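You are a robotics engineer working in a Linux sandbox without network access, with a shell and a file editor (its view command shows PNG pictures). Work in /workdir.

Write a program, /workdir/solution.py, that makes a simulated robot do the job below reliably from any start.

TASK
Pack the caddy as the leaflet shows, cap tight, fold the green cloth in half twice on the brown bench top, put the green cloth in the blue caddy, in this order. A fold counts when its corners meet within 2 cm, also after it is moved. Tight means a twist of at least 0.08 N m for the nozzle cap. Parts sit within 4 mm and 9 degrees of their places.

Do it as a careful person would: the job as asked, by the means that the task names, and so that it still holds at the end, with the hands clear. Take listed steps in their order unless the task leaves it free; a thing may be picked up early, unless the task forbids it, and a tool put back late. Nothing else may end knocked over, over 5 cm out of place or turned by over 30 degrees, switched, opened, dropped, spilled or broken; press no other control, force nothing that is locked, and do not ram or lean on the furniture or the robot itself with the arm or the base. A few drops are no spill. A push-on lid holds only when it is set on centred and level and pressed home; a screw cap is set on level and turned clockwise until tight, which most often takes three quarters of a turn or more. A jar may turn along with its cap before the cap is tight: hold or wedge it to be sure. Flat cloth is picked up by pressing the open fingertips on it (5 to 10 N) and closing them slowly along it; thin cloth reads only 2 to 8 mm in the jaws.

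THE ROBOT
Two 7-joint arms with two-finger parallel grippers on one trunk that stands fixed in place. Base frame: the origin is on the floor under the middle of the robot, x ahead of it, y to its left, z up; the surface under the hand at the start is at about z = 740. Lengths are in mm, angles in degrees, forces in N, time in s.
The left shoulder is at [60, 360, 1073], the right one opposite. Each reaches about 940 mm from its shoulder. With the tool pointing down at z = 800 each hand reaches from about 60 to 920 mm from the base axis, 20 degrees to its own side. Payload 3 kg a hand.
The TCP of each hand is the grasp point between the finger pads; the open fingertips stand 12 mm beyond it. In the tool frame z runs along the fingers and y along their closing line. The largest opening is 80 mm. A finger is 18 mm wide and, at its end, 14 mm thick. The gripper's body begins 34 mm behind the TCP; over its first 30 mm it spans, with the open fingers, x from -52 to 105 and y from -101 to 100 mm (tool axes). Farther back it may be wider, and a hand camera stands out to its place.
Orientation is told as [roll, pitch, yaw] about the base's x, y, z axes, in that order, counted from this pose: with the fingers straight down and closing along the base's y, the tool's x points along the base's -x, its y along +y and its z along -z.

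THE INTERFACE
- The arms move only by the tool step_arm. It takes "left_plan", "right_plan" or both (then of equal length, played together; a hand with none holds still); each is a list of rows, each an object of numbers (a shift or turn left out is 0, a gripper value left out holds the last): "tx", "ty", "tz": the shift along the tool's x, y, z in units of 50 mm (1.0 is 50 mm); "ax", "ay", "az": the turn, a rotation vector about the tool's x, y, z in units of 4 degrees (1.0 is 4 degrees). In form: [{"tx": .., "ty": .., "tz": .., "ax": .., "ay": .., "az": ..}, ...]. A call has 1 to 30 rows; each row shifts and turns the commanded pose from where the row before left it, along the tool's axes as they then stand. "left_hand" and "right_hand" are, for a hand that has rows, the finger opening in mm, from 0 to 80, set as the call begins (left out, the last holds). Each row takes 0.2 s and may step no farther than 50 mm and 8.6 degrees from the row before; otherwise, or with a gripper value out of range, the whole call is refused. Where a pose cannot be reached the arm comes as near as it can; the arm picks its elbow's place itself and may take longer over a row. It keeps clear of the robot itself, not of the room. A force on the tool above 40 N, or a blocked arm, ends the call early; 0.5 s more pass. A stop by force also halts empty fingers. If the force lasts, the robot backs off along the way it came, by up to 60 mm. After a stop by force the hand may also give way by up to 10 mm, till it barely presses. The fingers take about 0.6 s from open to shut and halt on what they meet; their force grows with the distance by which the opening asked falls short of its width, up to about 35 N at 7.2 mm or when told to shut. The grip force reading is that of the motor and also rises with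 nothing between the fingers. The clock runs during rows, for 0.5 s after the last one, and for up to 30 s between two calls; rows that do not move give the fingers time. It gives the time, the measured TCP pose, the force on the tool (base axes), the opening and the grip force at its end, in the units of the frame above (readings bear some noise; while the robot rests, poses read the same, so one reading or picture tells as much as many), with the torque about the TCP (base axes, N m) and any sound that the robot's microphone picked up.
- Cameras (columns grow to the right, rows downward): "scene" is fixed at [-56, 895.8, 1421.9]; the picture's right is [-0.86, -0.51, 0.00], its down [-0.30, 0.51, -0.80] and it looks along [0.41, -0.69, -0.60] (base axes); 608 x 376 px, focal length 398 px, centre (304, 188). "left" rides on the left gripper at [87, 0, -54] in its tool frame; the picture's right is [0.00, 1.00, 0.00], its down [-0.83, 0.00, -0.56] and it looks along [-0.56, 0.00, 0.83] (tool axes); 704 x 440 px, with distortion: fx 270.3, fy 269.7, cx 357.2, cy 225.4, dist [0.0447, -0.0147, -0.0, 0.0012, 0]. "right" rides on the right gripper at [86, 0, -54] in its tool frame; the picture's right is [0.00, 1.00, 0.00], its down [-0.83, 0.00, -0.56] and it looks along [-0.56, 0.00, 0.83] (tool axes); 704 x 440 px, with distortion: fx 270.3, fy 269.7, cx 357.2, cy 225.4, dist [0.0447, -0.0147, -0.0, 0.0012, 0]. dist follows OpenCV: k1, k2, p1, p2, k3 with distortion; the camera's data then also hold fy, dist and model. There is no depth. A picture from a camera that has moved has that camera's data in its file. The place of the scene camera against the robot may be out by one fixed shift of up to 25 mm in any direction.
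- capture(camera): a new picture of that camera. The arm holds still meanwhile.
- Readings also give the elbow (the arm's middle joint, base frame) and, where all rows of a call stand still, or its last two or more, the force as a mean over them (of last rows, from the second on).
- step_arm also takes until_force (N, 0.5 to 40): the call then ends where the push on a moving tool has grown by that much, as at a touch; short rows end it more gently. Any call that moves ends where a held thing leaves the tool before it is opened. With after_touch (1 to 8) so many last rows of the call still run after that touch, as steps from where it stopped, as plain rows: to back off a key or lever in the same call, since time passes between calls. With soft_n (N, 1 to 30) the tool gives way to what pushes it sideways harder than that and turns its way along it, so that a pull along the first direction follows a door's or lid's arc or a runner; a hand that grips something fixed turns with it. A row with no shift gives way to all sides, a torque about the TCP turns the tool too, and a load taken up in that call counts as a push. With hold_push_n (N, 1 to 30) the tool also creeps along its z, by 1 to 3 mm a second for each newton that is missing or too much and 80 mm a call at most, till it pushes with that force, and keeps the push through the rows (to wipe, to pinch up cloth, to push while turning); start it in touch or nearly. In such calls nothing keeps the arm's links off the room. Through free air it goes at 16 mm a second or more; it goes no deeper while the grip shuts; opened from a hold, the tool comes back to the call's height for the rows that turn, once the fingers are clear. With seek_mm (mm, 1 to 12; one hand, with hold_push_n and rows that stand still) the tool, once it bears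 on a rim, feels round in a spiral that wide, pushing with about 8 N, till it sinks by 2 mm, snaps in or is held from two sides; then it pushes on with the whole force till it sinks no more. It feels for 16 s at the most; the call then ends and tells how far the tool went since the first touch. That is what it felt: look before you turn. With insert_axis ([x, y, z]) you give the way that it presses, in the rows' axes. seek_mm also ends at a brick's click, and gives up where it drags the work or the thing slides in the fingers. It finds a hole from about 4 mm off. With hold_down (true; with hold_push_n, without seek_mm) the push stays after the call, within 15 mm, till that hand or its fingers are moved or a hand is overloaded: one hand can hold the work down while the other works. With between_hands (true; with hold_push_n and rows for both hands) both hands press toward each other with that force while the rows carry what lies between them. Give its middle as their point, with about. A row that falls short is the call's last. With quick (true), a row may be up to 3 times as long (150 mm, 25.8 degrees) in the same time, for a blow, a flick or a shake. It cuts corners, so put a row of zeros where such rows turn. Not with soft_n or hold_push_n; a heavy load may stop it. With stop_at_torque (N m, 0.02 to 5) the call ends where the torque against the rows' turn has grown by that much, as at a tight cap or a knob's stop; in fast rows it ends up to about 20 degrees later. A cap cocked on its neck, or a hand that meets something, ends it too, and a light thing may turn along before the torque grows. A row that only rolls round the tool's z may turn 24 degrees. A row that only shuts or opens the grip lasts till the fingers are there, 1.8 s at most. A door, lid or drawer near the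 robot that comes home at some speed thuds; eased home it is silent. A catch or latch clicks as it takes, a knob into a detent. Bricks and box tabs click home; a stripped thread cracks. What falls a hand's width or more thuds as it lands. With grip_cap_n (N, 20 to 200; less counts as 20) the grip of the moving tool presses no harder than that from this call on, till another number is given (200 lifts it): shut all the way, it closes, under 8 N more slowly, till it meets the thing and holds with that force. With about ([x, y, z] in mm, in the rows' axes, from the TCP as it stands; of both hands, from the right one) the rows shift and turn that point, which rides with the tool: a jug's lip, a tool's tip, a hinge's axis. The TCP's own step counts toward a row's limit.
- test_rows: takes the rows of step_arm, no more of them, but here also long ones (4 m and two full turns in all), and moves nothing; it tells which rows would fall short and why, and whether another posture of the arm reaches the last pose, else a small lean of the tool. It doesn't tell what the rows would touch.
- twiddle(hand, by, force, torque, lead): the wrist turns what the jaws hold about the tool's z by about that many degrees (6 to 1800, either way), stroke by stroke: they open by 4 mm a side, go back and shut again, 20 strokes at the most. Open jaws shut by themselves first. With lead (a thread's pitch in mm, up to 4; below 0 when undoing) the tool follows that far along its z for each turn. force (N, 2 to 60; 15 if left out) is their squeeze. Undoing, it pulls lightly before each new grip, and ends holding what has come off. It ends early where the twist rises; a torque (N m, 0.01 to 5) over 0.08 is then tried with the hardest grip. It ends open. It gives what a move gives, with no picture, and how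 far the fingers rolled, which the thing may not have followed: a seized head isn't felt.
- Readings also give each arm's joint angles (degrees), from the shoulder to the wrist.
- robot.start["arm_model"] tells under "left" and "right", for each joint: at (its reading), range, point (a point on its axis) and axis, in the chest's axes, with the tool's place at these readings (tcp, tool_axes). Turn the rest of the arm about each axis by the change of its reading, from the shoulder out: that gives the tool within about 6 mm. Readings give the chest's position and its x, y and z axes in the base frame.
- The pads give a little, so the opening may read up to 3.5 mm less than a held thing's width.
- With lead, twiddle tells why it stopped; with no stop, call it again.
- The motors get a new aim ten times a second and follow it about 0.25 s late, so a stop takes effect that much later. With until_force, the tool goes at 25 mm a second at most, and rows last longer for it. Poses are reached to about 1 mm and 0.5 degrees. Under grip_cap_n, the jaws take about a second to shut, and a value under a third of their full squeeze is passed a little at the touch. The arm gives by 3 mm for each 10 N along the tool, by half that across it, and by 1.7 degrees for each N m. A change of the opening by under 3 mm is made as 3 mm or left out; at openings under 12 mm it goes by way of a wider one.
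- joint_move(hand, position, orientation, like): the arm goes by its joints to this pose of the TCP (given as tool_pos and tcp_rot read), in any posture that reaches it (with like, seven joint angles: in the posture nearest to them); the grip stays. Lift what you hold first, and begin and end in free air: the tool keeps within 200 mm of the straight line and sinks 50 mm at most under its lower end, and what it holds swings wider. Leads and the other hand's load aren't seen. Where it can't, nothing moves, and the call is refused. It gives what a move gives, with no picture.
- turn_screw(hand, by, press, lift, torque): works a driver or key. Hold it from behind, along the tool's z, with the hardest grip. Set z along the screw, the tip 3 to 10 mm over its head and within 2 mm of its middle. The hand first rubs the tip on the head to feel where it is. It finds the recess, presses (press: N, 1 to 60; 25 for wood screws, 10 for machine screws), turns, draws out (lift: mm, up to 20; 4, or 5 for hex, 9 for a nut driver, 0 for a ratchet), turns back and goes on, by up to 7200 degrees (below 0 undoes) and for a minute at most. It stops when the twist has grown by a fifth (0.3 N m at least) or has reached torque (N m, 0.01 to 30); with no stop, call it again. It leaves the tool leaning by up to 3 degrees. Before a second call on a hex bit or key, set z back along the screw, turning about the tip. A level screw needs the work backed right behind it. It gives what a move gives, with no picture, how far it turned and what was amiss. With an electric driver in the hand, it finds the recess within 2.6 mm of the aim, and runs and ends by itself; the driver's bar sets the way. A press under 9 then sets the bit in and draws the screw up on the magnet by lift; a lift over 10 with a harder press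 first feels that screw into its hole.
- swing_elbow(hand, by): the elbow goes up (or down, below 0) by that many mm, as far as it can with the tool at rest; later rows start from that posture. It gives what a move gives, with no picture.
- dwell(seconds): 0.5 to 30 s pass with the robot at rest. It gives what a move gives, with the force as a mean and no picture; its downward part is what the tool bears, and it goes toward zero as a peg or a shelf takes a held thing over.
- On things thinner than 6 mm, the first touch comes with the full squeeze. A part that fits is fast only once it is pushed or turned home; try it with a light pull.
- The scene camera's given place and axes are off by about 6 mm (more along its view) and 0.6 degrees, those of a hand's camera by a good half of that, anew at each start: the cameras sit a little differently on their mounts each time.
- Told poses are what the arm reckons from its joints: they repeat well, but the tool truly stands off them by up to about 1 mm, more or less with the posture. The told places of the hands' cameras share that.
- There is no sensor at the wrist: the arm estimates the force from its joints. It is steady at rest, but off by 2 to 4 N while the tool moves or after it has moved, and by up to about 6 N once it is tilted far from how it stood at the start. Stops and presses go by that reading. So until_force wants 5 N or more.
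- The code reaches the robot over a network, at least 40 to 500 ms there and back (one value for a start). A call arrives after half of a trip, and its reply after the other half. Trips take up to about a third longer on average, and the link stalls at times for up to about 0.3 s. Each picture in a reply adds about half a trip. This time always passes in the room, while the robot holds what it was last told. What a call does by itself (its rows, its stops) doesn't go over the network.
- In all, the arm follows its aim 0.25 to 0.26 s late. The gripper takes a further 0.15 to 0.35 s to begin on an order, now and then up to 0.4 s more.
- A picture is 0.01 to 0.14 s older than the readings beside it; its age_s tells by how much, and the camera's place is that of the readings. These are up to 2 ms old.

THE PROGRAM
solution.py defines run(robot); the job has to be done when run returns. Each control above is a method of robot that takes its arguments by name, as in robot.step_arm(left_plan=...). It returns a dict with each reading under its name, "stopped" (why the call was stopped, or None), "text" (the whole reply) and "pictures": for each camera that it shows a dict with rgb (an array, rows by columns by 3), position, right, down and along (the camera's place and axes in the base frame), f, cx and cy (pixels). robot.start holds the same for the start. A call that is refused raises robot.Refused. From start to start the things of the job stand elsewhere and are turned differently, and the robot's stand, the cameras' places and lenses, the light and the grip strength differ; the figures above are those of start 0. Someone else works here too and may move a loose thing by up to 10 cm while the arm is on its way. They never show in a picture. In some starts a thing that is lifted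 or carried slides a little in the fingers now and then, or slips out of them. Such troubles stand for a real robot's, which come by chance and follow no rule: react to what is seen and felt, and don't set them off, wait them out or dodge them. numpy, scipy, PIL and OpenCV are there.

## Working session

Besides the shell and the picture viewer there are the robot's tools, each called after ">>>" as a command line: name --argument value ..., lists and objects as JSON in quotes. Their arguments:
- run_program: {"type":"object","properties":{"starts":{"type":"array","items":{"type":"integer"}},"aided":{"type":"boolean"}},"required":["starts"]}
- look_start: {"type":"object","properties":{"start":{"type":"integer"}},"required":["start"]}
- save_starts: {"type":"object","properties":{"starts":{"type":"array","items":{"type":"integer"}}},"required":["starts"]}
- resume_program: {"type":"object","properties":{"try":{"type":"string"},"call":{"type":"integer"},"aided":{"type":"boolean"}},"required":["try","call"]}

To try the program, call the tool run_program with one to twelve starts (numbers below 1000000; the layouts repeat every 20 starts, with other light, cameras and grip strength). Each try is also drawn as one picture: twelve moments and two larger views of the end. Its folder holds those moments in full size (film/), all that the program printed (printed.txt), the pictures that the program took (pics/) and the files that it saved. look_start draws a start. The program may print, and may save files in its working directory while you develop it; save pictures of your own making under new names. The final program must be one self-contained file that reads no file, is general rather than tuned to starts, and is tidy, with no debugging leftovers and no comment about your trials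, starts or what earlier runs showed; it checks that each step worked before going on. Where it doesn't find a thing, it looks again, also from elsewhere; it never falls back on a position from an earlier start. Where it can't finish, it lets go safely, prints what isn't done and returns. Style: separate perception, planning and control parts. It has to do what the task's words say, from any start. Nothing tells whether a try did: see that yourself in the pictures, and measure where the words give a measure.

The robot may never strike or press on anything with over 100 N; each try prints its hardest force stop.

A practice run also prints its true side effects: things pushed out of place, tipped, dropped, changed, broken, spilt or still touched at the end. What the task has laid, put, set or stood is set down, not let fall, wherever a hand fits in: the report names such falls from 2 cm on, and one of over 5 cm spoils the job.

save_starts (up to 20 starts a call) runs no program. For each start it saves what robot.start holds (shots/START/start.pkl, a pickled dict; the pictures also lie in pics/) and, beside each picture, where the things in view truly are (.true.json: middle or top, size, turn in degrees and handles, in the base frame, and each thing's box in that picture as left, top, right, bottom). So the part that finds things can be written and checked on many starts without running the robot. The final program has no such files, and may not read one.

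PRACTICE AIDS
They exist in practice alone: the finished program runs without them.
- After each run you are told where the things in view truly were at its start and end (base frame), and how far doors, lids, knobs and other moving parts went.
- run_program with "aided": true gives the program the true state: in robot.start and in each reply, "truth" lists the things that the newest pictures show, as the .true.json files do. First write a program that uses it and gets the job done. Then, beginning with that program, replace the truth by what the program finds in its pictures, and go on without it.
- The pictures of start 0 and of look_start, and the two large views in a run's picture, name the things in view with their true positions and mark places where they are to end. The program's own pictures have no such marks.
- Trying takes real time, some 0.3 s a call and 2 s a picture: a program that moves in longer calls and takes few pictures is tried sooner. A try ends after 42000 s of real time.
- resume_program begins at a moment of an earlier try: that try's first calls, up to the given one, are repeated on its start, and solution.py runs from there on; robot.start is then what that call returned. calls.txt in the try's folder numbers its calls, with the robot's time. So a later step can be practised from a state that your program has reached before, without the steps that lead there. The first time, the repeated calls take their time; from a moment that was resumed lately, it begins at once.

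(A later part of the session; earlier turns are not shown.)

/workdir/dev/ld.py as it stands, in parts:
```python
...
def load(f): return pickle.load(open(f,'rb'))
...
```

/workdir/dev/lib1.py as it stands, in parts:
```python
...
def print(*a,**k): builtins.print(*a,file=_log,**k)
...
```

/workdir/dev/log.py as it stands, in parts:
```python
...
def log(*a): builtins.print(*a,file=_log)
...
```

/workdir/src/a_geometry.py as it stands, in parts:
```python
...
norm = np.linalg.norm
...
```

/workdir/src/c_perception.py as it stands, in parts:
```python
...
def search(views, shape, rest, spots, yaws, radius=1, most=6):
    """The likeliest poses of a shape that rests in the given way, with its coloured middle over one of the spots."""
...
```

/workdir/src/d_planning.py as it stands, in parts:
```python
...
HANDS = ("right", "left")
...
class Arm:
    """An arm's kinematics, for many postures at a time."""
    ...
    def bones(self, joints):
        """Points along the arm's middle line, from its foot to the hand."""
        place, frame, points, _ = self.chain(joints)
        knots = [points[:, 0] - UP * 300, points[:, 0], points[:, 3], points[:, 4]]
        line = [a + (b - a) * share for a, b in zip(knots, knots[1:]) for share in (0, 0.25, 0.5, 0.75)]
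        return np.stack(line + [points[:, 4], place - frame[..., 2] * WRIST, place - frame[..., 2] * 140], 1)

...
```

```bash
cd /workdir; cat > /tmp/g1.py <<'E'
exec(open('/workdir/dev/ld.py').read())
import re
st=load('shots/0/start.pkl'); arms={h:Arm(st,h) for h in HANDS}
def gap(qr,ql):
    a,b=(arms[h].bones(np.array([q],float))[0] for h,q in zip(HANDS,(qr,ql))); D=norm(a[:,None]-b[None],axis=2); i,j=np.unravel_index(D.argmin(),D.shape); return D.min(),i,j,a[i].round(),b[j].round()
ok=[]
for f in sorted(glob.glob('runs/0[45]*/log.txt')):
    q={}; n=0
    for l in open(f):
        for h,v in re.findall(r' ([rl]) \[[^\]]*\] \[[^\]]*\] F\[[^\]]*\] w[\d.]+ q(\[[^\]]*\])',l): q[h]=eval(v)
        if len(q)==2 and ' q[' in l:
            if 'other arm' in l:
                n+=1
                if n<5: print(f[5:-8],l[:22],gap(q['r'],q['l']),q)
            elif 'play' in l: ok.append((gap(q['r'],q['l']),f[5:-8]))
ok.sort(key=lambda x:x[0][0])
for o in ok[:200:10]: print(o)
print(arms['left'].points,arms['left'].axes)
E
OMP_NUM_THREADS=1 python3 /tmp/g1.py; grep -c "no way there" runs/05[34]*/log.txt; grep -h "^first_fold" runs/053*/log.txt runs/054*/log.txt | cut -c1-100 | uniq
```

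```text
046_start241    #31 step_ t80(337)  (np.float64(110.0642653432902), np.int64(13), np.int64(9), array([ 389.,  251., 1147.]), array([ 407.,  338., 1213.])) {'l': [-4, 40, 15, 95, -21, 32, -157], 'r': [41, 37, 23, 88, -49, 52, -93]}
046_start254    #31 step_ t68(326)  (np.float64(173.09122445584924), np.int64(14), np.int64(10), array([ 457.,  200., 1112.]), array([ 529.,  357., 1098.])) {'l': [-28, 66, 57, 81, -82, 44, -127], 'r': [31, 32, 28, 94, -50, 51, -97]}
046_start255    #30 step_ t59(288)  (np.float64(97.21783165068747), np.int64(13), np.int64(9), array([ 378.,  299., 1120.]), array([ 407.,  324., 1209.])) {'l': [8, 40, -4, 95, 3, 30, 3], 'r': [44, 47, 26, 76, -54, 58, -90]}
047_start261    #32 step_ t69(234)  (np.float64(134.2087448941074), np.int64(13), np.int64(9), array([ 386.,  289., 1132.]), array([ 426.,  406., 1184.])) {'l': [-24, 50, 37, 87, -44, 41, -150], 'r': [46, 44, 21, 78, -49, 55, -93]}
047_start261    #33 step_ t70(237)  (np.float64(134.2087448941074), np.int64(13), np.int64(9), array([ 386.,  289., 1132.]), array([ 426.,  406., 1184.])) {'l': [-24, 50, 37, 87, -44, 41, -150], 'r': [46, 44, 21, 78, -49, 55, -93]}
047_start264    #35 step_ t80(251)  (np.float64(160.2073336646088), np.int64(13), np.int64(10), array([ 342.,  235., 1125.]), array([ 441.,  350., 1175.])) {'l': [-23, 35, 35, 112, -44, 30, -139], 'r': [42, 32, 24, 100, -35, 49, -95]}
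047_start269    #31 step_ t70(245)  (np.float64(141.09411455759252), np.int64(14), np.int64(10), array([ 429.,  183., 1113.]), array([ 509.,  289., 1161.])) {'l': [-6, 46, 26, 84, -23, 56, -153], 'r': [33, 26, 25, 102, -48, 47, -94]}
049_start566    #40 step_ t83(390)  (np.float64(85.87300747369807), np.int64(13), np.int64(10), array([ 368.,  301., 1137.]), array([ 445.,  315., 1172.])) {'l': [11, 32, -6, 110, 3, 24, 4], 'r': [48, 44, 21, 77, -48, 57, -93]}
049_start569    #31 step_ t66(335)  (np.float64(163.92073553401127), np.int64(13), np.int64(9), array([ 357.,  186., 1125.]), array([ 402.,  319., 1210.])) {'l': [-2, 40, 17, 98, -26, 32, -149], 'r': [36, 27, 24, 107, -53, 44, -86]}
049_start570    #31 step_ t67(323)  (np.float64(143.03200944032878), np.int64(13), np.int64(9), array([ 383.,  151., 1130.]), array([ 417.,  276., 1191.])) {'l': [9, 45, 9, 87, -18, 36, -152], 'r': [46, 22, 8, 112, -44, 38, -94]}
049_start597    #31 step_ t58(312)  (np.float64(157.02521130925837), np.int64(13), np.int64(10), array([ 358.,  186., 1126.]), array([ 476.,  284., 1161.])) {'l': [0, 39, 16, 98, -26, 32, -148], 'r': [36, 27, 24, 107, -52, 44, -86]}
049_start597    #32 step_ t59(315)  (np.float64(157.02521130925837), np.int64(13), np.int64(10), array([ 358.,  186., 1126.]), array([ 476.,  284., 1161.])) {'l': [0, 39, 16, 98, -26, 32, -148], 'r': [36, 27, 24, 107, -52, 44, -86]}
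050_start626    #40 step_ t86(461)  (np.float64(77.6818367472025), np.int64(13), np.int64(10), array([ 372.,  299., 1138.]), array([ 442.,  309., 1170.])) {'l': [12, 32, -6, 111, 4, 23, 3], 'r': [47, 44, 22, 77, -49, 58, -92]}
050_start629    #31 step_ t66(389)  (np.float64(155.92212922960096), np.int64(13), np.int64(9), array([ 357.,  186., 1125.]), array([ 398.,  308., 1213.])) {'l': [2, 39, 13, 98, -23, 31, -150], 'r': [36, 27, 24, 107, -53, 44, -86]}
050_start634    #32 step_ t72(444)  (np.float64(168.07521331277675), np.int64(14), np.int64(10), array([ 462.,  202., 1109.]), array([ 529.,  355., 1091.])) {'l': [-27, 66, 55, 81, -81, 43, -127], 'r': [47, 30, 8, 94, -38, 46, -102]}
052_start646    #62 step_ t118(493) (np.float64(98.40730813744561), np.int64(13), np.int64(10), array([ 372.,  302., 1144.]), array([ 451.,  354., 1172.])) {'l': [-9, 33, 14, 109, -19, 25, -162], 'r': [48, 44, 21, 76, -47, 58, -94]}
052_start651    #31 step_ t62(283)  (np.float64(163.38548791580095), np.int64(14), np.int64(10), array([ 412.,  151., 1072.]), array([ 504.,  266., 1142.])) {'l': [-1, 47, 22, 86, -31, 38, -145], 'r': [46, 22, 8, 112, -45, 37, -92]}
052_start654    #32 step_ t62(314)  (np.float64(171.31324649645126), np.int64(14), np.int64(10), array([ 459.,  199., 1113.]), array([ 529.,  355., 1098.])) {'l': [-27, 65, 55, 81, -81, 44, -127], 'r': [47, 29, 8, 95, -38, 46, -102]}
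052_start657    #34 step_ t72(357)  (np.float64(182.4873824611685), np.int64(13), np.int64(10), array([ 324.,  188., 1096.]), array([ 464.,  293., 1148.])) {'l': [2, 38, 11, 104, -45, 16, -130], 'r': [38, 28, 24, 110, -56, 42, -80]}
053_start660    #151 step_ t357(163 (np.float64(246.17526597684775), np.int64(13), np.int64(5), array([ 317.,  334., 1136.]), array([  75.,  371., 1153.])) {'l': [-43, -2, 6, 124, 0, 58, -37], 'r': [41, 52, 43, 74, -36, 66, 0]}
053_start666    #62 step_ t124(386) (np.float64(94.07735827567079), np.int64(13), np.int64(10), array([ 375.,  300., 1146.]), array([ 451.,  350., 1170.])) {'l': [-7, 33, 12, 109, -16, 25, -164], 'r': [47, 44, 22, 76, -48, 58, -93]}
053_start669    #31 step_ t67(258)  (np.float64(164.84235479814615), np.int64(13), np.int64(10), array([ 354.,  184., 1118.]), array([ 478.,  286., 1155.])) {'l': [-1, 40, 17, 98, -27, 32, -148], 'r': [36, 27, 24, 108, -53, 44, -86]}
053_start674    #32 step_ t66(253)  (np.float64(176.11440412692758), np.int64(14), np.int64(10), array([ 458.,  200., 1113.]), array([ 529.,  360., 1095.])) {'l': [-28, 66, 56, 81, -83, 44, -127], 'r': [48, 29, 7, 95, -38, 46, -102]}
054_start680    #319 step_ t930(291 (np.float64(174.10632734254676), np.int64(13), np.int64(10), array([ 305.,  328., 1128.]), array([ 427.,  428., 1203.])) {'l': [-53, 43, 66, 112, -47, 58, -153], 'r': [41, 50, 42, 78, -35, 65, 94]}
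054_start680    #320 step_ t932(292 (np.float64(180.13320057209123), np.int64(13), np.int64(6), array([ 300.,  334., 1108.]), array([ 165.,  434., 1174.])) {'l': [-52, 44, 64, 112, -48, 57, -152], 'r': [31, 66, 65, 75, -60, 74, 103]}
054_start680    #324 step_ t937(293 (np.float64(109.36365207339935), np.int64(13), np.int64(10), array([ 378.,  335., 1189.]), array([ 427.,  432., 1200.])) {'l': [-53, 43, 65, 112, -47, 57, -153], 'r': [33, 65, 67, 59, -56, 85, 92]}
054_start680    #333 step_ t960(300 (np.float64(177.28187382300808), np.int64(13), np.int64(10), array([ 301.,  331., 1125.]), array([ 427.,  428., 1203.])) {'l': [-53, 43, 66, 112, -48, 58, -152], 'r': [42, 50, 41, 78, -34, 64, 94]}
054_start687    #250 step_ t583(181 (np.float64(107.7539695256632), np.int64(14), np.int64(10), array([ 420.,  179., 1135.]), array([ 467.,  264., 1181.])) {'l': [4, 36, 14, 98, -11, 47, -158], 'r': [32, 23, 27, 103, -29, 51, -106]}
054_start688    #274 step_ t706(222 (np.float64(178.32182237711342), np.int64(13), np.int64(10), array([ 338.,  250., 1118.]), array([ 464.,  368., 1163.])) {'l': [-25, 40, 36, 105, -46, 33, -141], 'r': [44, 35, 22, 95, -52, 49, -85]}
054_start693    #255 step_ t704(212 (np.float64(185.37378209334005), np.int64(14), np.int64(10), array([ 400.,  199., 1050.]), array([ 495.,  336., 1131.])) {'l': [-16, 47, 31, 95, -62, 25, -125], 'r': [51, 29, 7, 104, -43, 40, -91]}
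054_start697    #223 step_ t479(144 (np.float64(162.36559579524834), np.int64(13), np.int64(9), array([ 356.,  187., 1123.]), array([ 401.,  316., 1210.])) {'l': [-2, 40, 18, 98, -27, 31, -148], 'r': [37, 27, 23, 107, -53, 44, -85]}
054_start698    #291 step_ t821(288 (np.float64(134.61436424586307), np.int64(13), np.int64(10), array([ 385.,  248., 1177.]), array([ 457.,  362., 1180.])) {'l': [-27, 38, 40, 106, -33, 48, 30], 'r': [42, 33, 23, 90, -31, 56, -102]}
054_start699    #235 step_ t621(192 (np.float64(176.61969203868364), np.int64(13), np.int64(10), array([ 335.,  204., 1112.]), array([ 466.,  309., 1166.])) {'l': [-7, 37, 21, 103, -31, 30, -146], 'r': [38, 29, 25, 106, -53, 46, -84]}
((np.float64(153.26845661970543), np.int64(13), np.int64(9), array([ 348.,  151., 1107.]), array([ 409.,  246., 1212.])), '054_start695')
((np.float64(168.54090823943278), np.int64(13), np.int64(9), array([ 347.,  336., 1046.]), array([ 419.,  335., 1198.])), '049_start595')
((np.float64(172.36024050291743), np.int64(13), np.int64(9), array([ 400.,  239., 1029.]), array([ 456.,  371., 1125.])), '046_start253')
((np.float64(176.92989473253147), np.int64(12), np.int64(10), array([ 304.,  270., 1050.]), array([ 435.,  310., 1162.])), '050_start632')
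((np.float64(178.3066780728107), np.int64(13), np.int64(10), array([ 295.,   95., 1123.]), array([ 423.,  193., 1199.])), '053_start672')
((np.float64(179.8026959933984), np.int64(13), np.int64(10), array([ 321.,  111., 1131.]), array([ 442.,  216., 1213.])), '049_start600')
((np.float64(185.48797650959983), np.int64(13), np.int64(9), array([ 351.,  286., 1055.]), array([ 428.,  403., 1177.])), '050_start621')
((np.float64(187.77305758865828), np.int64(13), np.int64(10), array([ 317.,  285., 1051.]), array([ 471.,  344., 1142.])), '047_start264')
((np.float64(190.00993742383602), np.int64(13), np.int64(9), array([ 344.,  285., 1054.]), array([ 428.,  403., 1177.])), '053_start661')
((np.float64(194.88475581296785), np.int64(13), np.int64(9), array([ 347.,  296., 1019.]), array([ 426.,  368., 1183.])), '046_start241')
((np.float64(198.57438806435613), np.int64(13), np.int64(9), array([ 290.,   99., 1115.]), array([ 375.,  227., 1241.])), '052_start652')
((np.float64(202.41920908611272), np.int64(12), np.int64(10), array([300., 272., 966.]), array([ 453.,  306., 1094.])), '050_start632')
((np.float64(204.11953692578788), np.int64(13), np.int64(6), array([ 320.,  251., 1081.]), array([ 195.,  391., 1160.])), '048_start503')
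((np.float64(205.84989749806817), np.int64(13), np.int64(10), array([317., 323., 964.]), array([ 464.,  338., 1108.])), '052_start640')
((np.float64(207.22922619839213), np.int64(13), np.int64(6), array([ 321.,  250., 1071.]), array([ 195.,  389., 1160.])), '053_start663')
((np.float64(208.822022818415), np.int64(13), np.int64(10), array([309., 348., 969.]), array([ 447.,  320., 1123.])), '049_start600')
((np.float64(209.56316771565736), np.int64(13), np.int64(10), array([ 349.,  180., 1078.]), array([ 478.,  316., 1172.])), '052_start647')
((np.float64(210.2770899756552), np.int64(13), np.int64(9), array([343., 356., 939.]), array([ 441.,  362., 1124.])), '050_start635')
((np.float64(212.01644944405197), np.int64(13), np.int64(9), array([ 298.,  168., 1032.]), array([ 401.,  262., 1191.])), '046_start249')
((np.float64(213.09225747534634), np.int64(12), np.int64(12), array([ 507., -184., 1159.]), array([ 516.,   28., 1135.])), '054_start699')
[[  60.06  360.12 1073.  ]
 [  60.06  360.12 1073.  ]
 [  48.05  364.02 1388.7 ]
 [ 123.77  331.55 1392.  ]
 [ 449.62  193.08 1221.9 ]
 [ 449.62  193.08 1221.9 ]
 [ 530.74  158.71 1115.  ]] [[ 0.    0.   -1.  ]
 [ 0.31  0.95  0.  ]
 [ 0.04 -0.01 -1.  ]
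 [ 0.39  0.92  0.  ]
 [-0.73  0.31  0.61]
 [ 0.39  0.92  0.  ]
 [-0.   -0.    1.  ]]
runs/053_start660/log.txt:5
runs/053_start661/log.txt:0
runs/053_start663/log.txt:0
runs/053_start664/log.txt:0
runs/053_start665/log.txt:0
runs/053_start666/log.txt:6
runs/053_start667/log.txt:0
runs/053_start669/log.txt:0
runs/053_start670/log.txt:0
runs/053_start672/log.txt:0
runs/053_start674/log.txt:0
runs/053_start675/log.txt:0
runs/054_start680/log.txt:0
runs/054_start682/log.txt:0
runs/054_start683/log.txt:0
runs/054_start685/log.txt:0
runs/054_start686/log.txt:24
runs/054_start687/log.txt:0
runs/054_start688/log.txt:0
runs/054_start693/log.txt:0
runs/054_start695/log.txt:0
runs/054_start697/log.txt:0
runs/054_start698/log.txt:0
runs/054_start699/log.txt:1
first_fold c22 n120  r3(-7,0)[299 350 765] l0(-7,0)[663 306 765] [0.9s]
first_fold c26 n120  r8(3,28)[452 300 765] l9(-176,-15)[816 320 765] [0.7s]
first_fold c8 n120  r2(9,15)[414 267 765] l6(-170,0)[773 328 765] [0.9s]
first_fold c24 n120  r5(-8,15)[374 274 765] l6(-8,15)[734 220 765] [0.8s]
first_fold c3 n120  r2(14,15)[421 206 765] l1(-165,0)[774 298 765] [0.8s]
first_fold c62 n90  r37(172,-28)[388 392 765] l4(172,-28)[749 345 765] [0.5s]
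first_fold NONE [0.4s]
first_fold c31 n120  r10(173,-28)[400 320 765] l2(173,-15)[759 277 765] [0.8s]
first_fold c4 n120  r4(2,15)[382 156 765] l0(-177,0)[745 169 765] [0.9s]
first_fold c9 n120  r7(174,-28)[391 159 765] l2(174,-15)[753 122 765] [0.8s]
first_fold c11 n120  r2(0,15)[424 158 765] l9(-179,-15)[788 161 765] [0.7s]
first_fold c28 n120  r8(-7,15)[355 353 765] l2(-7,15)[717 303 765] [0.8s]
first_fold c29 n120  r7(174,-28)[483 219 765] l18(174,-28)[846 183 765] [0.7s]
first_fold c39 n120  r12(-7,28)[439 347 765] l3(-7,15)[800 297 765] [0.6s]
first_fold c23 n120  r5(-7,0)[301 349 765] l5(172,0)[662 302 765] [1.4s]
first_fold c21 n120  r3(-7,0)[301 349 765] l5(172,0)[663 303 765] [1.4s]
first_fold c21 n120  r3(-7,0)[301 349 765] l5(172,0)[662 303 765] [1.4s]
first_fold c21 n120  r3(-7,0)[301 349 765] l5(172,0)[662 303 765] [1.5s]
first_fold c41 n12  r8(-4,28)[455 303 765] l9(175,-15)[818 271 765] [1.0s]
first_fold c9 n120  r3(9,15)[414 267 765] l6(-170,0)[773 328 765] [1.3s]
first_fold c4 n120  r3(14,15)[423 205 765] l1(-165,0)[775 297 765] [1.4s]
first_fold c61 n30  r37(-7,28)[389 391 765] l4(172,-28)[751 343 765] [0.7s]
first_fold c56 n66  r33(172,-28)[389 391 765] l2(172,-15)[751 343 765] [0.7s]
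first_fold c55 n66  r33(-7,28)[389 391 765] l2(172,-15)[751 343 765] [0.7s]
first_fold c66 n90  r43(-7,28)[389 391 765] l4(172,-28)[751 343 765] [0.7s]
first_fold c8 n120  r6(-178,-15)[381 156 765] l0(-178,0)[745 168 765] [1.5s]
first_fold c20 n120  r8(-179,-28)[406 295 765] l6(-179,-15)[769 302 765] [1.4s]
first_fold c39 n120  r8(178,-28)[506 233 765] l14(178,-28)[870 226 765] [0.9s]
first_fold c40 n120  r13(-8,28)[440 348 765] l3(-8,15)[801 297 765] [0.8s]
first_fold c14 n120  r7(171,-28)[391 208 765] l2(171,-15)[751 152 765] [1.2s]
first_fold c15 n120  r5(-179,-15)[383 265 765] l5(0,0)[747 270 765] [1.6s]
first_fold c16 n120  r7(-177,-28)[439 227 765] l3(-177,-15)[803 240 765] [1.5s]
```

```bash
cd /workdir; cat dev/t16.py dev/truth.py; grep -n -A22 "^first_fold" runs/054_start695/log.txt | cut -c1-360 | head -30
```

```text
exec(open('/workdir/dev/ld.py').read())
import json
class RR: pass
dd=lambda T:'(%d,%d)'%(wrap(heading(T.R[:,1])-90),round(np.degrees(np.arctan2(-T.R[2,0],-T.R[2,2]))))
class Fake(Cloth):
    def __init__(s,c):
        s.corners=c; length,width=(sum(key[k]*p for key,p in c.items())/2 for k in (0,1)); s.centre=sum(c.values())/4; s.ahead=unit(length+np.cross(width,UP))
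def rect(c,size,a): return Fake({(e,s):flat(c)+direction(a)*e*size[0]/2+direction(a+90)*s*size[1]/2 for e in(-1,1) for s in(-1,1)})
def setup(n):
    r=RR(); r.start=load('shots/%d/start.pkl'%n); t=json.load(open('shots/%d/pics/000_scene.true.json'%n)); t=t['things'] if isinstance(t,dict) else t
    t={x['name']:x for x in t}; sc=Scene(); LAY=[(420,-60),(570,-110),(570,-110),(520,-110),(470,-160),(520,-160),(520,-60),(470,-210),(520,-110),(520,-210),(570,-210),(570,-210),(470,-110),(570,-160),(620,-160),(570,-60),(470,-110),(520,-210),(470,-110),(520,-160)]
    cx,cy=LAY[n]; sc.poses['caddy']=Pose((cx,cy,740))
    for k in PARTS: sc.poses[k]=sc.seat(k)
    sc.poses['leaflet']=Pose((cx+277,cy-130,740))
    F=Folder(Body(r),sc); F.bench=Bench(cx-175,cy+658); own=flat(t['green cloth']['own_corners']); m=own.mean(0)
    return F,Fake({(e,s):own[np.argmax((own-m)@(e/400,s/320,0))] for e in(-1,1) for s in(-1,1)}),cx,cy
def sd(d,k): return 'NONE' if not d else 'c%.0f n%d %s '%(d[0].cost,len(d),np.round(d[0].label) if d[0].label else '')+' '.join('%s%.0f%s%s'%(h[0],r.cost,dd(r.way[k]),r.way[k].p.round().astype(int)) for h,r in d[0].routes.items())
def ss(s): return 'NONE' if not s else 'c%.0f %s %s->%s to %s %.0f'%(s[0].cost,s[0].hand,dd(s[0].route.way[1]),dd(s[0].route.way[-1]),s[0].after.p.round(),heading(s[0].after.R[:,0]))
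if __name__=='__main__':
  for n in map(int,sys.argv[1:]):
    F,c,cx,cy=setup(n); P=F.planner(); t=time.time(); T=lambda:'%.0fs'%(time.time()-t)
    d=P.first_fold(c); print(n,(cx,cy),c.centre.round(),round(heading(c.ahead)),'F1',sd(d,2),T())
    x=(d[0].routes['left'].way[8].p+d[0].routes['right'].way[8].p)/2 if d else vec(cx+35,cy+355,0)
    d=P.second_fold(P.edge_places(),True); print('   F2',sd(d,9),T())
    if not d: continue
    y=np.mean(d[0].label); print('   S1',ss(P.shoves(rect(x-Y*70,STRIP,0),0,vec(cx-175-34+200,y,0),FOLDING.presses)),T()); px=d[0].routes['left'].way[9].p[0]-60
    d=P.stowing(P.edge_places(),True); print('   ST',sd(d,13),T())
    if not d: continue
    print('   S2',ss(P.shoves(rect(vec(px,y,0),PACKET,0),180,vec(cx-175-34+100,np.mean(d[0].label),0),PACKET_PRESSES)),T())
    print('   ST',sd(P.stowing([d[0].label]),13),T())
    s=P.shoves(rect(vec(px,y,0),PACKET,0),180,vec(cx-175-34+100,np.mean(d[0].label),0),PACKET_PRESSES)
    for _ in range(2):
        if not s or s[0].after.p[0]<cx-175-34+101: break
        a=heading(s[0].after.R[:,0]); s=P.shoves(rect(s[0].after.p,PACKET,a),wrap(180-a),vec(cx-175-34+100,np.mean(d[0].label),0),PACKET_PRESSES); print('   S3',ss(s))
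import json,glob
LAY=[(420,-60),(570,-110),(570,-110),(520,-110),(470,-160),(520,-160),(520,-60),(470,-210),(520,-110),(520,-210),(570,-210),(570,-210),(470,-110),(570,-160),(620,-160),(570,-60),(470,-110),(520,-210),(470,-110),(520,-160)]
NAMES={'square bottle':BOTTLE,'nozzle cap':CAP,'round brush':BRUSH,'flat pencil':PENCIL,'clamp pad':PAD}
def true_pose(t):
    part=NAMES[t['name']]; c=np.array(t['centre']); 
    if t['tilt']<45: R=turn(UP,t['yaw']+90)
    else: R=turn(UP,t['yaw'])@turn(Y,t['tilt'])
    return Pose(c-R@part.middle,R)
def layout(n):
    T={}; cx,cy=LAY[n%20]
    for f in glob.glob(f'/workdir/shots/{n%20}/pics/*.true.json'):
        t=json.load(open(f)); t=t if isinstance(t,list) else t.get('things',t)
        for x in t: T[(x['name'],tuple(x.get('centre',())))]=x
    W={'caddy':Pose((cx,cy,740)),'rack':Pose((cx-32,cy-210,740))}; pads=['first pad','second pad']
    for (name,c),x in sorted(T.items()):
        if name in NAMES: W[pads.pop() if name=='clamp pad' else NAMES[name].name]=true_pose(x)
        if name=='leaflet': W['leaflet']=Pose((c[0]-96.5,c[1],740))
    W.setdefault('leaflet',Pose((cx+290,cy+36,740))); W.setdefault('brush',Pose((cx+33,cy-210,745))); W.setdefault('pencil',Pose((cx-13,cy-210,745)))
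    return W
396:first_fold c40 n120  r13(-8,28)[440 348 765] l3(-8,15)[801 297 765] [0.8s]
397-   #239 step_ t550(1638) enter  l [800.3, 296.4, 919.6] [0.1, -14.8, -7.8] F[-0.4, 0.7, 0.0] w80.0 q[6, 37, -1, 92, 2, 36, -4] 
398-   #240 step_ t554(1645) enter  r [439.8, 347.7, 916.6] [-0.5, -27.8, -8.0] F[-1.2, -0.1, -0.7] w80.0 q[55, 58, 22, 57, -50, 68, 94] 
399-   #241 step_ t556(1648) play  r [439.8, 348.0, 841.6] [-0.5, -27.7, -8.0] F[0.9, -0.8, -1.8] w49.9 q[56, 64, 19, 56, -51, 63, 97] l [799.9, 297.3, 844.9] [0.2, -14.9, -7.9] F[-1.9, 1.0, 0.1] w49.9 q[6, 44, -1, 92, 2, 29, -5] 
400-   #242 pic v077 step>fold_sheet>confirm>look
401-   #243 step_ t558(1655) play  r [439.9, 347.6, 764.4] [-0.5, -27.7, -8.0] F[1.2, -1.5, -1.4] w49.9 q[58, 74, 17, 50, -51, 59, 98] l [800.9, 295.9, 765.0] [0.2, -14.9, -7.9] F[-1.4, 1.8, -0.5] w49.9 q[6, 54, -1, 88, 3, 23, -5] 
402-   #244 step_ t560(1669) touch_down {'until_force': 5} r [439.7, 347.8, 756.5] [-0.4, -27.6, -8.0] F[0.2, -1.3, 1.3] w49.9 q[59, 75, 16, 48, -51, 59, 98] ["stopped in row 9 (right hand): the force on the tool changed by as much as was asked; the commanded pose now lies on the row's line, as far along as the tool got"]
403-   #245 step_ t562(1683) touch_down {'until_force': 5} l [801.0, 295.9, 755.6] [0.1, -14.9, -7.9] F[-1.8, 1.4, 2.1] w49.9 q[5, 55, 0, 88, 3, 23, -5] ["stopped in row 9 (left hand): the force on the tool changed by as much as was asked; the commanded pose now lies on the row's line, as far along as the tool got"]
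404-   #246 step_ t569(1729) grip {'hold_push_n': 8} r [443.4, 349.3, 755.9] [0.0, -27.8, -8.2] F[-0.9, -1.8, 8.2] w0.0 q[59, 76, 16, 47, -51, 59, 98] l [802.5, 296.0, 755.4] [0.2, -15.1, -7.9] F[-2.4, 2.3, 8.2] w2.6 q[5, 55, 0, 87, 3, 23, -5] 
405-   #247 step_ t570(1735) fold_sheet  r [444.2, 347.6, 761.7] [-0.6, -27.7, -7.9] F[1.5, -0.7, -0.7] w0.0 q[58, 75, 16, 48, -51, 59, 97] 
406-   #248 step_ t572(1746) grip  r [443.2, 347.3, 761.7] [-0.7, -27.7, -7.9] F[1.1, -0.8, -1.0] w59.8 q[59, 75, 16, 48, -51, 59, 97] 
407-   #249 step_ t573(1759) touch_down {'until_force': 5} r [444.2, 347.6, 756.4] [-0.5, -27.7, -7.9] F[-0.1, -0.4, 0.6] w60.2 q[59, 76, 16, 47, -51, 59, 97] ["stopped in row 6 (right hand): the force on the tool changed by as much as was asked; the commanded pose now lies on the row's line, as far along as the tool got"]
408-   #250 step_ t576(1782) grip {'hold_push_n': 8} r [446.7, 348.0, 756.0] [0.1, -27.7, -8.2] F[-0.3, -2.5, 8.8] w1.9 q[59, 76, 16, 47, -50, 58, 97] 
409-   #251 step_ t580(1814) play  r [444.5, 148.2, 918.7] [-0.4, -27.8, -0.1] F[0.1, -0.9, -1.1] w1.9 q[38, 23, 19, 115, -53, 38, 96] l [808.0, 149.2, 923.3] [0.1, -14.7, -0.2] F[-1.6, 1.3, 0.4] w2.6 q[20, 43, -4, 81, -2, 42, 18] 
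410-   #252 step_ t584(1855) play  r [444.6, 329.1, 759.1] [-9.5, -27.6, 4.6] F[-1.1, -0.7, 2.9] w1.9 q[58, 72, 15, 53, -51, 60, 88] l [807.9, 330.8, 764.6] [-8.3, -14.9, 2.1] F[-1.4, 0.9, 0.2] w2.6 q[-3, 55, 6, 87, 7, 24, -6] 
411-   #253 step_ t586(1871) grip  r [443.7, 329.6, 760.5] [-9.3, -27.6, 4.5] F[-1.7, -2.5, 3.5] w59.5 q[58, 72, 15, 53, -51, 60, 88] l [807.6, 330.3, 764.6] [-8.2, -14.9, 2.1] F[-1.0, 1.0, 0.1] w60.2 q[-3, 55, 6, 87, 7, 24, -6] 
412-   #254 step_ t588(1881) play  r [444.4, 335.4, 867.7] [-1.0, -27.9, 0.4] F[0.9, -0.8, -1.8] w59.8 q[53, 57, 20, 67, -52, 57, 92] l [807.7, 336.2, 874.0] [-0.2, -14.8, 0.1] F[-2.3, 1.6, -0.4] w60.2 q[3, 42, -2, 91, 1, 32, 1] 
413-   #255 step_ t592(1890) enter  r [481.8, -277.8, 1049.4] [-0.6, 0.2, 0.1] F[0.5, -0.5, -1.0] w59.8 q[4, -19, 7, 142, 2, 57, 9] 
414-   #256 step_ t596(1898) enter  l [626.4, 223.1, 1126.9] [-0.1, 20.7, -90.0] F[-0.6, 0.9, 0.8] w60.2 q[10, 8, 11, 100, -21, 80, -64] 
415-   #257 pic v078 step>find_cloth>look_from>look
416-find_cloth size [400.8 169.8] full 1.01 centre [636.3 257.5] head 1.8 err [[1, 0], [2, -3]] own [[417, 197, 741], [437, 162, 741], [834, 187, 741], [816, 186, 741]] FOLD1 [] [0.3s]
417-shoves c0 left (1,0)->(0,0) to [568. 249.   0.] 0 [0.7s]
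418-   #258 step_ t605(1924) enter  l [606.5, 256.6, 915.8] [0.0, 0.0, 1.8] F[-1.3, 0.4, 0.6] w60.2 q[7, 14, 3, 126, -1, 41, 13] 
```

```bash
cd /workdir; cat > dev/t32.py <<'E'
import glob,re,sys
out=[]
for f in sorted(glob.glob('runs/04[6-9]*/log.txt')+glob.glob('runs/0[5-9]*/log.txt')):
    L=open(f).read().split('\n'); plan=None; w=[]
    for l in L:
        if l.startswith('first_fold'): plan=l[11:].split(' [')[0]; w=[]
        if plan and 'hold_push_n\': 8' in l and ' grip' in l: w.append(re.findall(r' w([\d.]+)',l))
        if plan and l.startswith('find_cloth') and w:
            n=int(f.split('start')[1].split('/')[0]); m=re.search(r'FOLD1 (.*\]) \[',l)
            out.append((n%20,f[5:8],plan,w,m.group(1) if m else '?',re.search(r'size (\[[^\]]*\])',l).group(1))); break
for o in sorted(out): 
    if len(sys.argv)<2 or o[1]>=sys.argv[1]: print(*o)
E
python3 dev/t32.py | sed 's/ n120//; s/ 765//g; s/'"'"'//g' | cut -c1-150
```

```text
0 047 c23 n150  r3(-7,0)[302 347] l0(-7,0)[664 303] [[3.1, 2.9]] [[7, -5], [5, -3]] [417.7 170.3]
0 049 c23 n150  r4(-7,0)[301 350] l0(172,0)[663 303] [[2.9, 2.5]] [[4, -2]] [417.3 171.5]
0 050 c23  r4(-7,0)[301 349] l0(-7,0)[662 303] [[2.2, 2.6]] [[4, -2]] [417.3 170.2]
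0 052 c23  r4(-7,0)[303 349] l0(-7,0)[664 302] [[3.1, 3.3]] [[7, -4], [5, 1]] [417.  168.4]
0 053 c22  r3(-7,0)[299 350] l0(-7,0)[663 306] [[2.9, 3.1]] [[9, -7], [5, 0]] [421.5 171.3]
1 046 c33 n150  r10(-177,-28)[446 302] l3(-177,-15)[811 319] [[2.8, 3.1]] [[6, -5], [6, -2]] [407.6 163.8]
1 047 c27 n150  r10(-176,-28)[450 299] l9(-176,-15)[814 320] [[2.8, 2.8]] [[6, -5], [5, -2]] [408.5 165.2]
1 048 c25 n150  r7(3,28)[451 299] l9(-176,-15)[814 320] [[2.5, 2.2]] [[6, -3]] [408.4 163.7]
1 048 c26 n150  r8(3,28)[451 299] l9(-176,-15)[815 319] [[2.9, 2.2]] [[6, -5], [5, -3]] [408.  164.1]
1 048 c26 n150  r8(3,28)[451 300] l9(-176,-15)[814 320] [[2.7, 2.9]] [[8, -6], [6, -1]] [408.  163.6]
1 048 c26 n150  r8(3,28)[451 301] l9(-176,-15)[814 320] [[2.9, 3.1]] [[6, -5], [5, -3]] [408.  164.6]
1 050 c26  r8(3,28)[452 301] l9(-176,-15)[815 322] [[2.7, 2.1]] [[9, -5], [7, -1]] [408.4 163.1]
1 053 c26  r8(3,28)[452 300] l9(-176,-15)[816 320] [[2.8, 2.7]] [[7, -4], [7, 0]] [407.4 164.1]
2 052 c42 n12  r9(-5,28)[456 302] l9(174,-15)[819 270] [[2.9, 2.6]] [[6, -5], [6, 0]] [408.  163.7]
2 054 c41 n12  r8(-4,28)[455 303] l9(175,-15)[818 271] [[2.2, 3.1]] [[8, -6], [7, 1]] [409.  164.1]
3 046 c8 n150  r2(9,15)[412 268] l6(-170,0)[771 330] [[4.1, 3.1]] [[5, -3]] [408.5 164.2]
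3 047 c8 n150  r2(9,15)[413 267] l6(-170,0)[772 328] [[2.3, 2.8]] [[5, -4]] [408.  163.8]
3 048 c8 n150  r2(9,15)[411 267] l6(-170,0)[770 328] [[2.9, 2.1]] [[5, -4], [5, -5]] [408.5 163.6]
3 048 c8 n150  r2(9,15)[411 269] l6(-170,0)[771 330] [[2.2, 2.4]] [[6, -3]] [408.  162.9]
3 048 c8 n150  r2(9,15)[412 268] l6(-170,0)[771 329] [[2.8, 2.8]] [[5, -5], [5, -2]] [407.1 163.6]
3 048 c8 n150  r2(9,15)[412 268] l6(-170,0)[771 329] [[2.9, 2.9]] [[5, -4], [5, -4]] [406.5 163.6]
3 048 c8 n150  r2(9,15)[413 267] l6(-170,0)[771 327] [[2.9, 3.1]] [[6, -5], [5, -5]] [407.8 163.6]
3 048 c8 n150  r2(9,15)[413 267] l6(-170,0)[772 328] [[3.2, 2.2]] [[4, -5]] [407.1 163.5]
3 048 c8 n150  r2(9,15)[413 268] l6(-170,0)[772 327] [[3.2, 3.1]] [[5, -4], [5, -3]] [407.  163.6]
3 048 c8 n150  r2(9,15)[413 269] l6(-170,0)[771 329] [[3.5, 3.1]] [[6, -4], [5, -2]] [408.6 163.2]
3 049 c8 n150  r2(9,15)[410 269] l6(-170,0)[769 328] [[2.9, 2.8]] [[5, -3], [3, -2]] [406.1 163.7]
3 050 c8  r2(9,15)[412 268] l6(-170,0)[771 330] [[2.8, 2.2]] [[6, -4], [5, -3]] [407.1 162.6]
3 053 c8  r2(9,15)[414 267] l6(-170,0)[773 328] [[3.7, 3.4]] [[5, -4], [4, -5]] [408.1 164.1]
3 054 c9  r3(9,15)[414 267] l6(-170,0)[773 328] [[2.8, 3.0]] [[6, -4], [5, -2]] [408.1 164.1]
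4 046 c22 n150  r3(171,-15)[372 276] l6(-8,15)[731 219] [[2.4, 2.2]] [[6, -4]] [408.3 163.9]
4 047 c25 n150  r5(171,-15)[374 275] l6(-8,15)[734 220] [[3.1, 2.9]] [[6, -3], [6, -2]] [407.6 164.1]
4 049 c24 n150  r5(-8,15)[375 274] l6(-8,15)[735 221] [[3.1, 2.9]] [[7, -4], [7, 2]] [408.5 164.1]
4 050 c24  r4(-8,15)[374 275] l6(-8,15)[734 221] [[2.9, 3.6]] [[7, -4], [7, 0]] [408.  164.6]
4 052 c24  r4(-8,15)[375 274] l6(-8,15)[735 221] [[4.3, 2.9]] [[8, -6], [7, 2]] [408.5 164.2]
4 053 c24  r5(-8,15)[374 274] l6(-8,15)[734 220] [[2.4, 2.7]] [[9, -7], [7, 1]] [408.5 163.7]
5 046 c3 n150  r2(14,15)[422 205] l1(-165,0)[774 298] [[2.7, 2.7]] [[4, -4], [5, -3]] [408.  163.4]
5 049 c3 n150  r2(14,15)[423 204] l1(-165,0)[775 297] [[3.1, 3.5]] [[5, -4], [5, -3]] [406.6 163.1]
5 050 c3  r2(14,15)[423 206] l1(-165,0)[775 298] [[3.1, 2.7]] [[6, -4], [6, 0]] [408.5 164.2]
5 052 c3  r2(14,15)[421 205] l1(-165,0)[774 297] [[2.3, 2.3]] [[5, -4], [3, -3]] [407.  163.1]
5 053 c3  r2(14,15)[421 206] l1(-165,0)[774 298] [[2.7, 2.5]] [[6, -3], [5, 0]] [408.  162.7]
5 054 c4  r3(14,15)[423 205] l1(-165,0)[775 297] [[2.9, 2.7]] [[6, -4], [6, 1]] [407.5 164.1]
6 046 c27 n150  r7(172,-28)[399 323] l2(-7,15)[757 274] [[2.8, 2.5]] [[6, -1]] [408.3 163.7]
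6 049 c30 n150  r11(172,-28)[400 322] l2(-7,15)[756 274] [[2.6, 2.9]] [[6, -4], [5, -1]] [406.  162.2]
6 050 c30  r10(172,-28)[401 321] l2(-7,15)[756 271] [[3.2, 3.2]] [[6, -3], [5, 1]] [405.5 163.2]
6 052 c30  r10(172,-28)[402 320] l2(172,-15)[760 274] [[2.8, 3.1]] [[7, -4], [6, 1]] [408.5 163.6]
6 053 c31  r10(173,-28)[400 320] l2(173,-15)[759 277] [[2.7, 2.7]] [[6, -4], [6, 0]] [408.  163.5]
7 047 c6 n150  r0(1,0)[383 155] l6(1,0)[747 168] [[2.4, 2.7]] [[7, -5]] [408.  163.6]
7 049 c6 n150  r0(2,0)[381 156] l6(2,0)[744 170] [[2.2, 2.8]] [[8, -1]] [408.9 162.8]
7 050 c4  r4(2,15)[381 156] l0(-177,0)[744 169] [[3.1, 3.5]] [[7, -3], [6, 1]] [406.5 163.1]
7 052 c6  r0(1,0)[380 156] l6(1,0)[743 168] [[2.8, 2.4]] [[6, -1]] [407.5 163.1]
7 053 c4  r4(2,15)[382 156] l0(-177,0)[745 169] [[2.7, 2.1]] [[4, -4], [5, -4]] [407.4 163.5]
7 054 c8  r6(-178,-15)[381 156] l0(-178,0)[745 168] [[2.6, 2.6]] [[6, -4], [6, -1]] [407.1 163.1]
8 054 c20  r8(-179,-28)[406 295] l6(-179,-15)[769 302] [[2.8, 2.3]] [[6, -3], [6, -1]] [406.6 163.1]
9 046 c7 n150  r4(174,-28)[390 159] l2(174,-15)[752 123] [[2.7, 2.7]] [[7, -6], [7, 1]] [409.  164.1]
9 047 c9 n150  r7(174,-28)[392 160] l2(174,0)[753 124] [[2.4, 3.0]] [[7, -3]] [407.5 163.4]
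9 049 c9 n150  r7(174,-28)[390 160] l2(174,-15)[752 125] [[2.6, 2.2]] [[6, -4], [6, -1]] [407.5 163.6]
9 050 c9  r7(174,-28)[390 161] l2(174,-15)[752 124] [[3.1, 2.8]] [[7, -4], [7, 0]] [407.9 163.7]
9 053 c9  r7(174,-28)[391 159] l2(174,-15)[753 122] [[2.8, 2.8]] [[7, -5], [8, 1]] [408.  163.7]
10 049 c11 n150  r7(-179,-28)[423 158] l3(-179,-15)[789 161] [[2.6, 2.6]] [[7, -4], [6, 1]] [408.5 164.1]
10 050 c11  r2(0,15)[422 157] l9(-179,-15)[787 160] [[2.7, 2.3]] [[8, -1]] [408.5 163.6]
10 053 c11  r2(0,15)[424 158] l9(-179,-15)[788 161] [[2.9, 2.9]] [[7, -4], [7, 1]] [408.  163.7]
11 052 c11  r7(-178,-28)[427 155] l4(-178,-15)[792 163] [[2.8, 2.8]] [[6, -4], [6, 1]] [408.5 163.7]
12 046 c28 n150  r7(172,-15)[355 353] l0(-7,0)[716 303] [[2.6, 2.3]] [[6, -5], [6, -6]] [407.2 163.5]
12 047 c29 n150  r8(-7,15)[354 353] l2(-7,15)[716 304] [[2.5, 3.0]] [[6, -5], [7, -1]] [408.5 164.1]
12 049 c28 n150  r8(-7,15)[355 353] l0(-7,0)[716 302] [[2.8, 2.4]] [[5, -4], [6, -4]] [408.3 164.1]
12 050 c28  r8(-7,15)[354 353] l2(-7,15)[714 302] [[2.9, 2.9]] [[7, -4], [7, 1]] [407.5 163.2]
12 052 c28  r8(-7,15)[355 353] l0(-7,0)[717 305] [[2.7, 2.9]] [[5, -4], [5, -2]] [406.6 163.7]
12 053 c28  r8(-7,15)[355 353] l2(-7,15)[717 303] [[3.0, 2.8]] [[7, -3], [7, 0]] [409.1 164.6]
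13 046 c34 n150  r5(179,-28)[502 233] l14(179,-28)[865 227] [[2.9, 2.7]] [[6, -5], [7, 0]] [408.  163.7]
13 054 c39  r8(178,-28)[506 233] l14(178,-28)[870 226] [[3.3, 3.7]] [[7, -4], [7, -1]] [409.  163.6]
14 046 c26 n150  r4(174,-28)[483 220] l18(174,-28)[845 182] [[2.7, 2.6]] [[8, -6], [8, -2]] [408.3 163.2]
14 047 c30 n150  r6(-6,28)[485 220] l18(173,-28)[847 182] [[3.0, 2.7]] [[7, -5], [7, -1]] [407.5 162.7]
14 049 c29 n150  r6(-5,28)[484 219] l18(174,-28)[847 182] [[2.8, 2.8]] [[6, -4], [7, 1]] [408.4 163.2]
14 050 c31  r6(174,-28)[486 222] l18(174,-28)[848 184] [[2.2, 2.6]] [[8, -7], [8, 1]] [408.3 163.6]
14 052 c30  r7(174,-28)[485 221] l18(174,-28)[847 183] [[4.4, 3.0]] [[7, -5], [7, 0]] [408.5 163.2]
14 053 c29  r7(174,-28)[483 219] l18(174,-28)[846 183] [[2.8, 3.1]] [[7, -5], [7, 2]] [408.5 163.6]
15 046 c40 n124  r12(171,-28)[443 348] l2(-8,15)[804 296] [[2.9, 2.6]] [[9, -7], [8, 1]] [409.  163.6]
15 049 c38 n150  r12(-8,28)[440 347] l3(-8,15)[800 296] [[2.9, 2.9]] [[7, -5], [6, 1]] [407.9 164.1]
15 050 c38  r12(-8,28)[438 347] l3(-8,15)[800 296] [[2.7, 2.3]] [[6, -4], [6, 1]] [407.6 163.2]
15 053 c39  r12(-7,28)[439 347] l3(-7,15)[800 297] [[2.9, 2.9]] [[6, -4], [6, 1]] [408.5 164.1]
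15 054 c40  r13(-8,28)[440 348] l3(-8,15)[801 297] [[0.0, 2.6], [1.9]] [] [400.8 169.8]
16 052 c12  r3(8,15)[357 305] l4(-171,0)[718 360] [[2.7, 2.7]] [[6, -4], [6, -2]] [409.  164.6]
17 049 c15 n150  r7(170,-28)[391 208] l2(170,-15)[750 151] [[2.4, 2.8]] [[7, -7], [7, 1]] [408.  163.2]
17 052 c15  r7(170,-28)[391 209] l2(170,-15)[751 151] [[2.7, 2.4]] [[7, -4], [7, 1]] [408.5 164.3]
17 054 c14  r7(171,-28)[391 208] l2(171,-15)[751 152] [[2.6, 2.9]] [[6, -4], [7, 1]] [408.  163.6]
18 052 c12  r2(0,15)[383 266] l5(0,0)[747 269] [[2.9, 2.9]] [[7, -4], [5, 1]] [407.  163.6]
18 054 c15  r5(-179,-15)[383 265] l5(0,0)[747 270] [[2.6, 2.3]] [[6, -5], [6, -4]] [408.5 163.8]
19 054 c16  r7(-177,-28)[439 227] l3(-177,-15)[803 240] [[2.7, 2.7]] [[6, -5], [5, -1]] [409.5 164.7]
```

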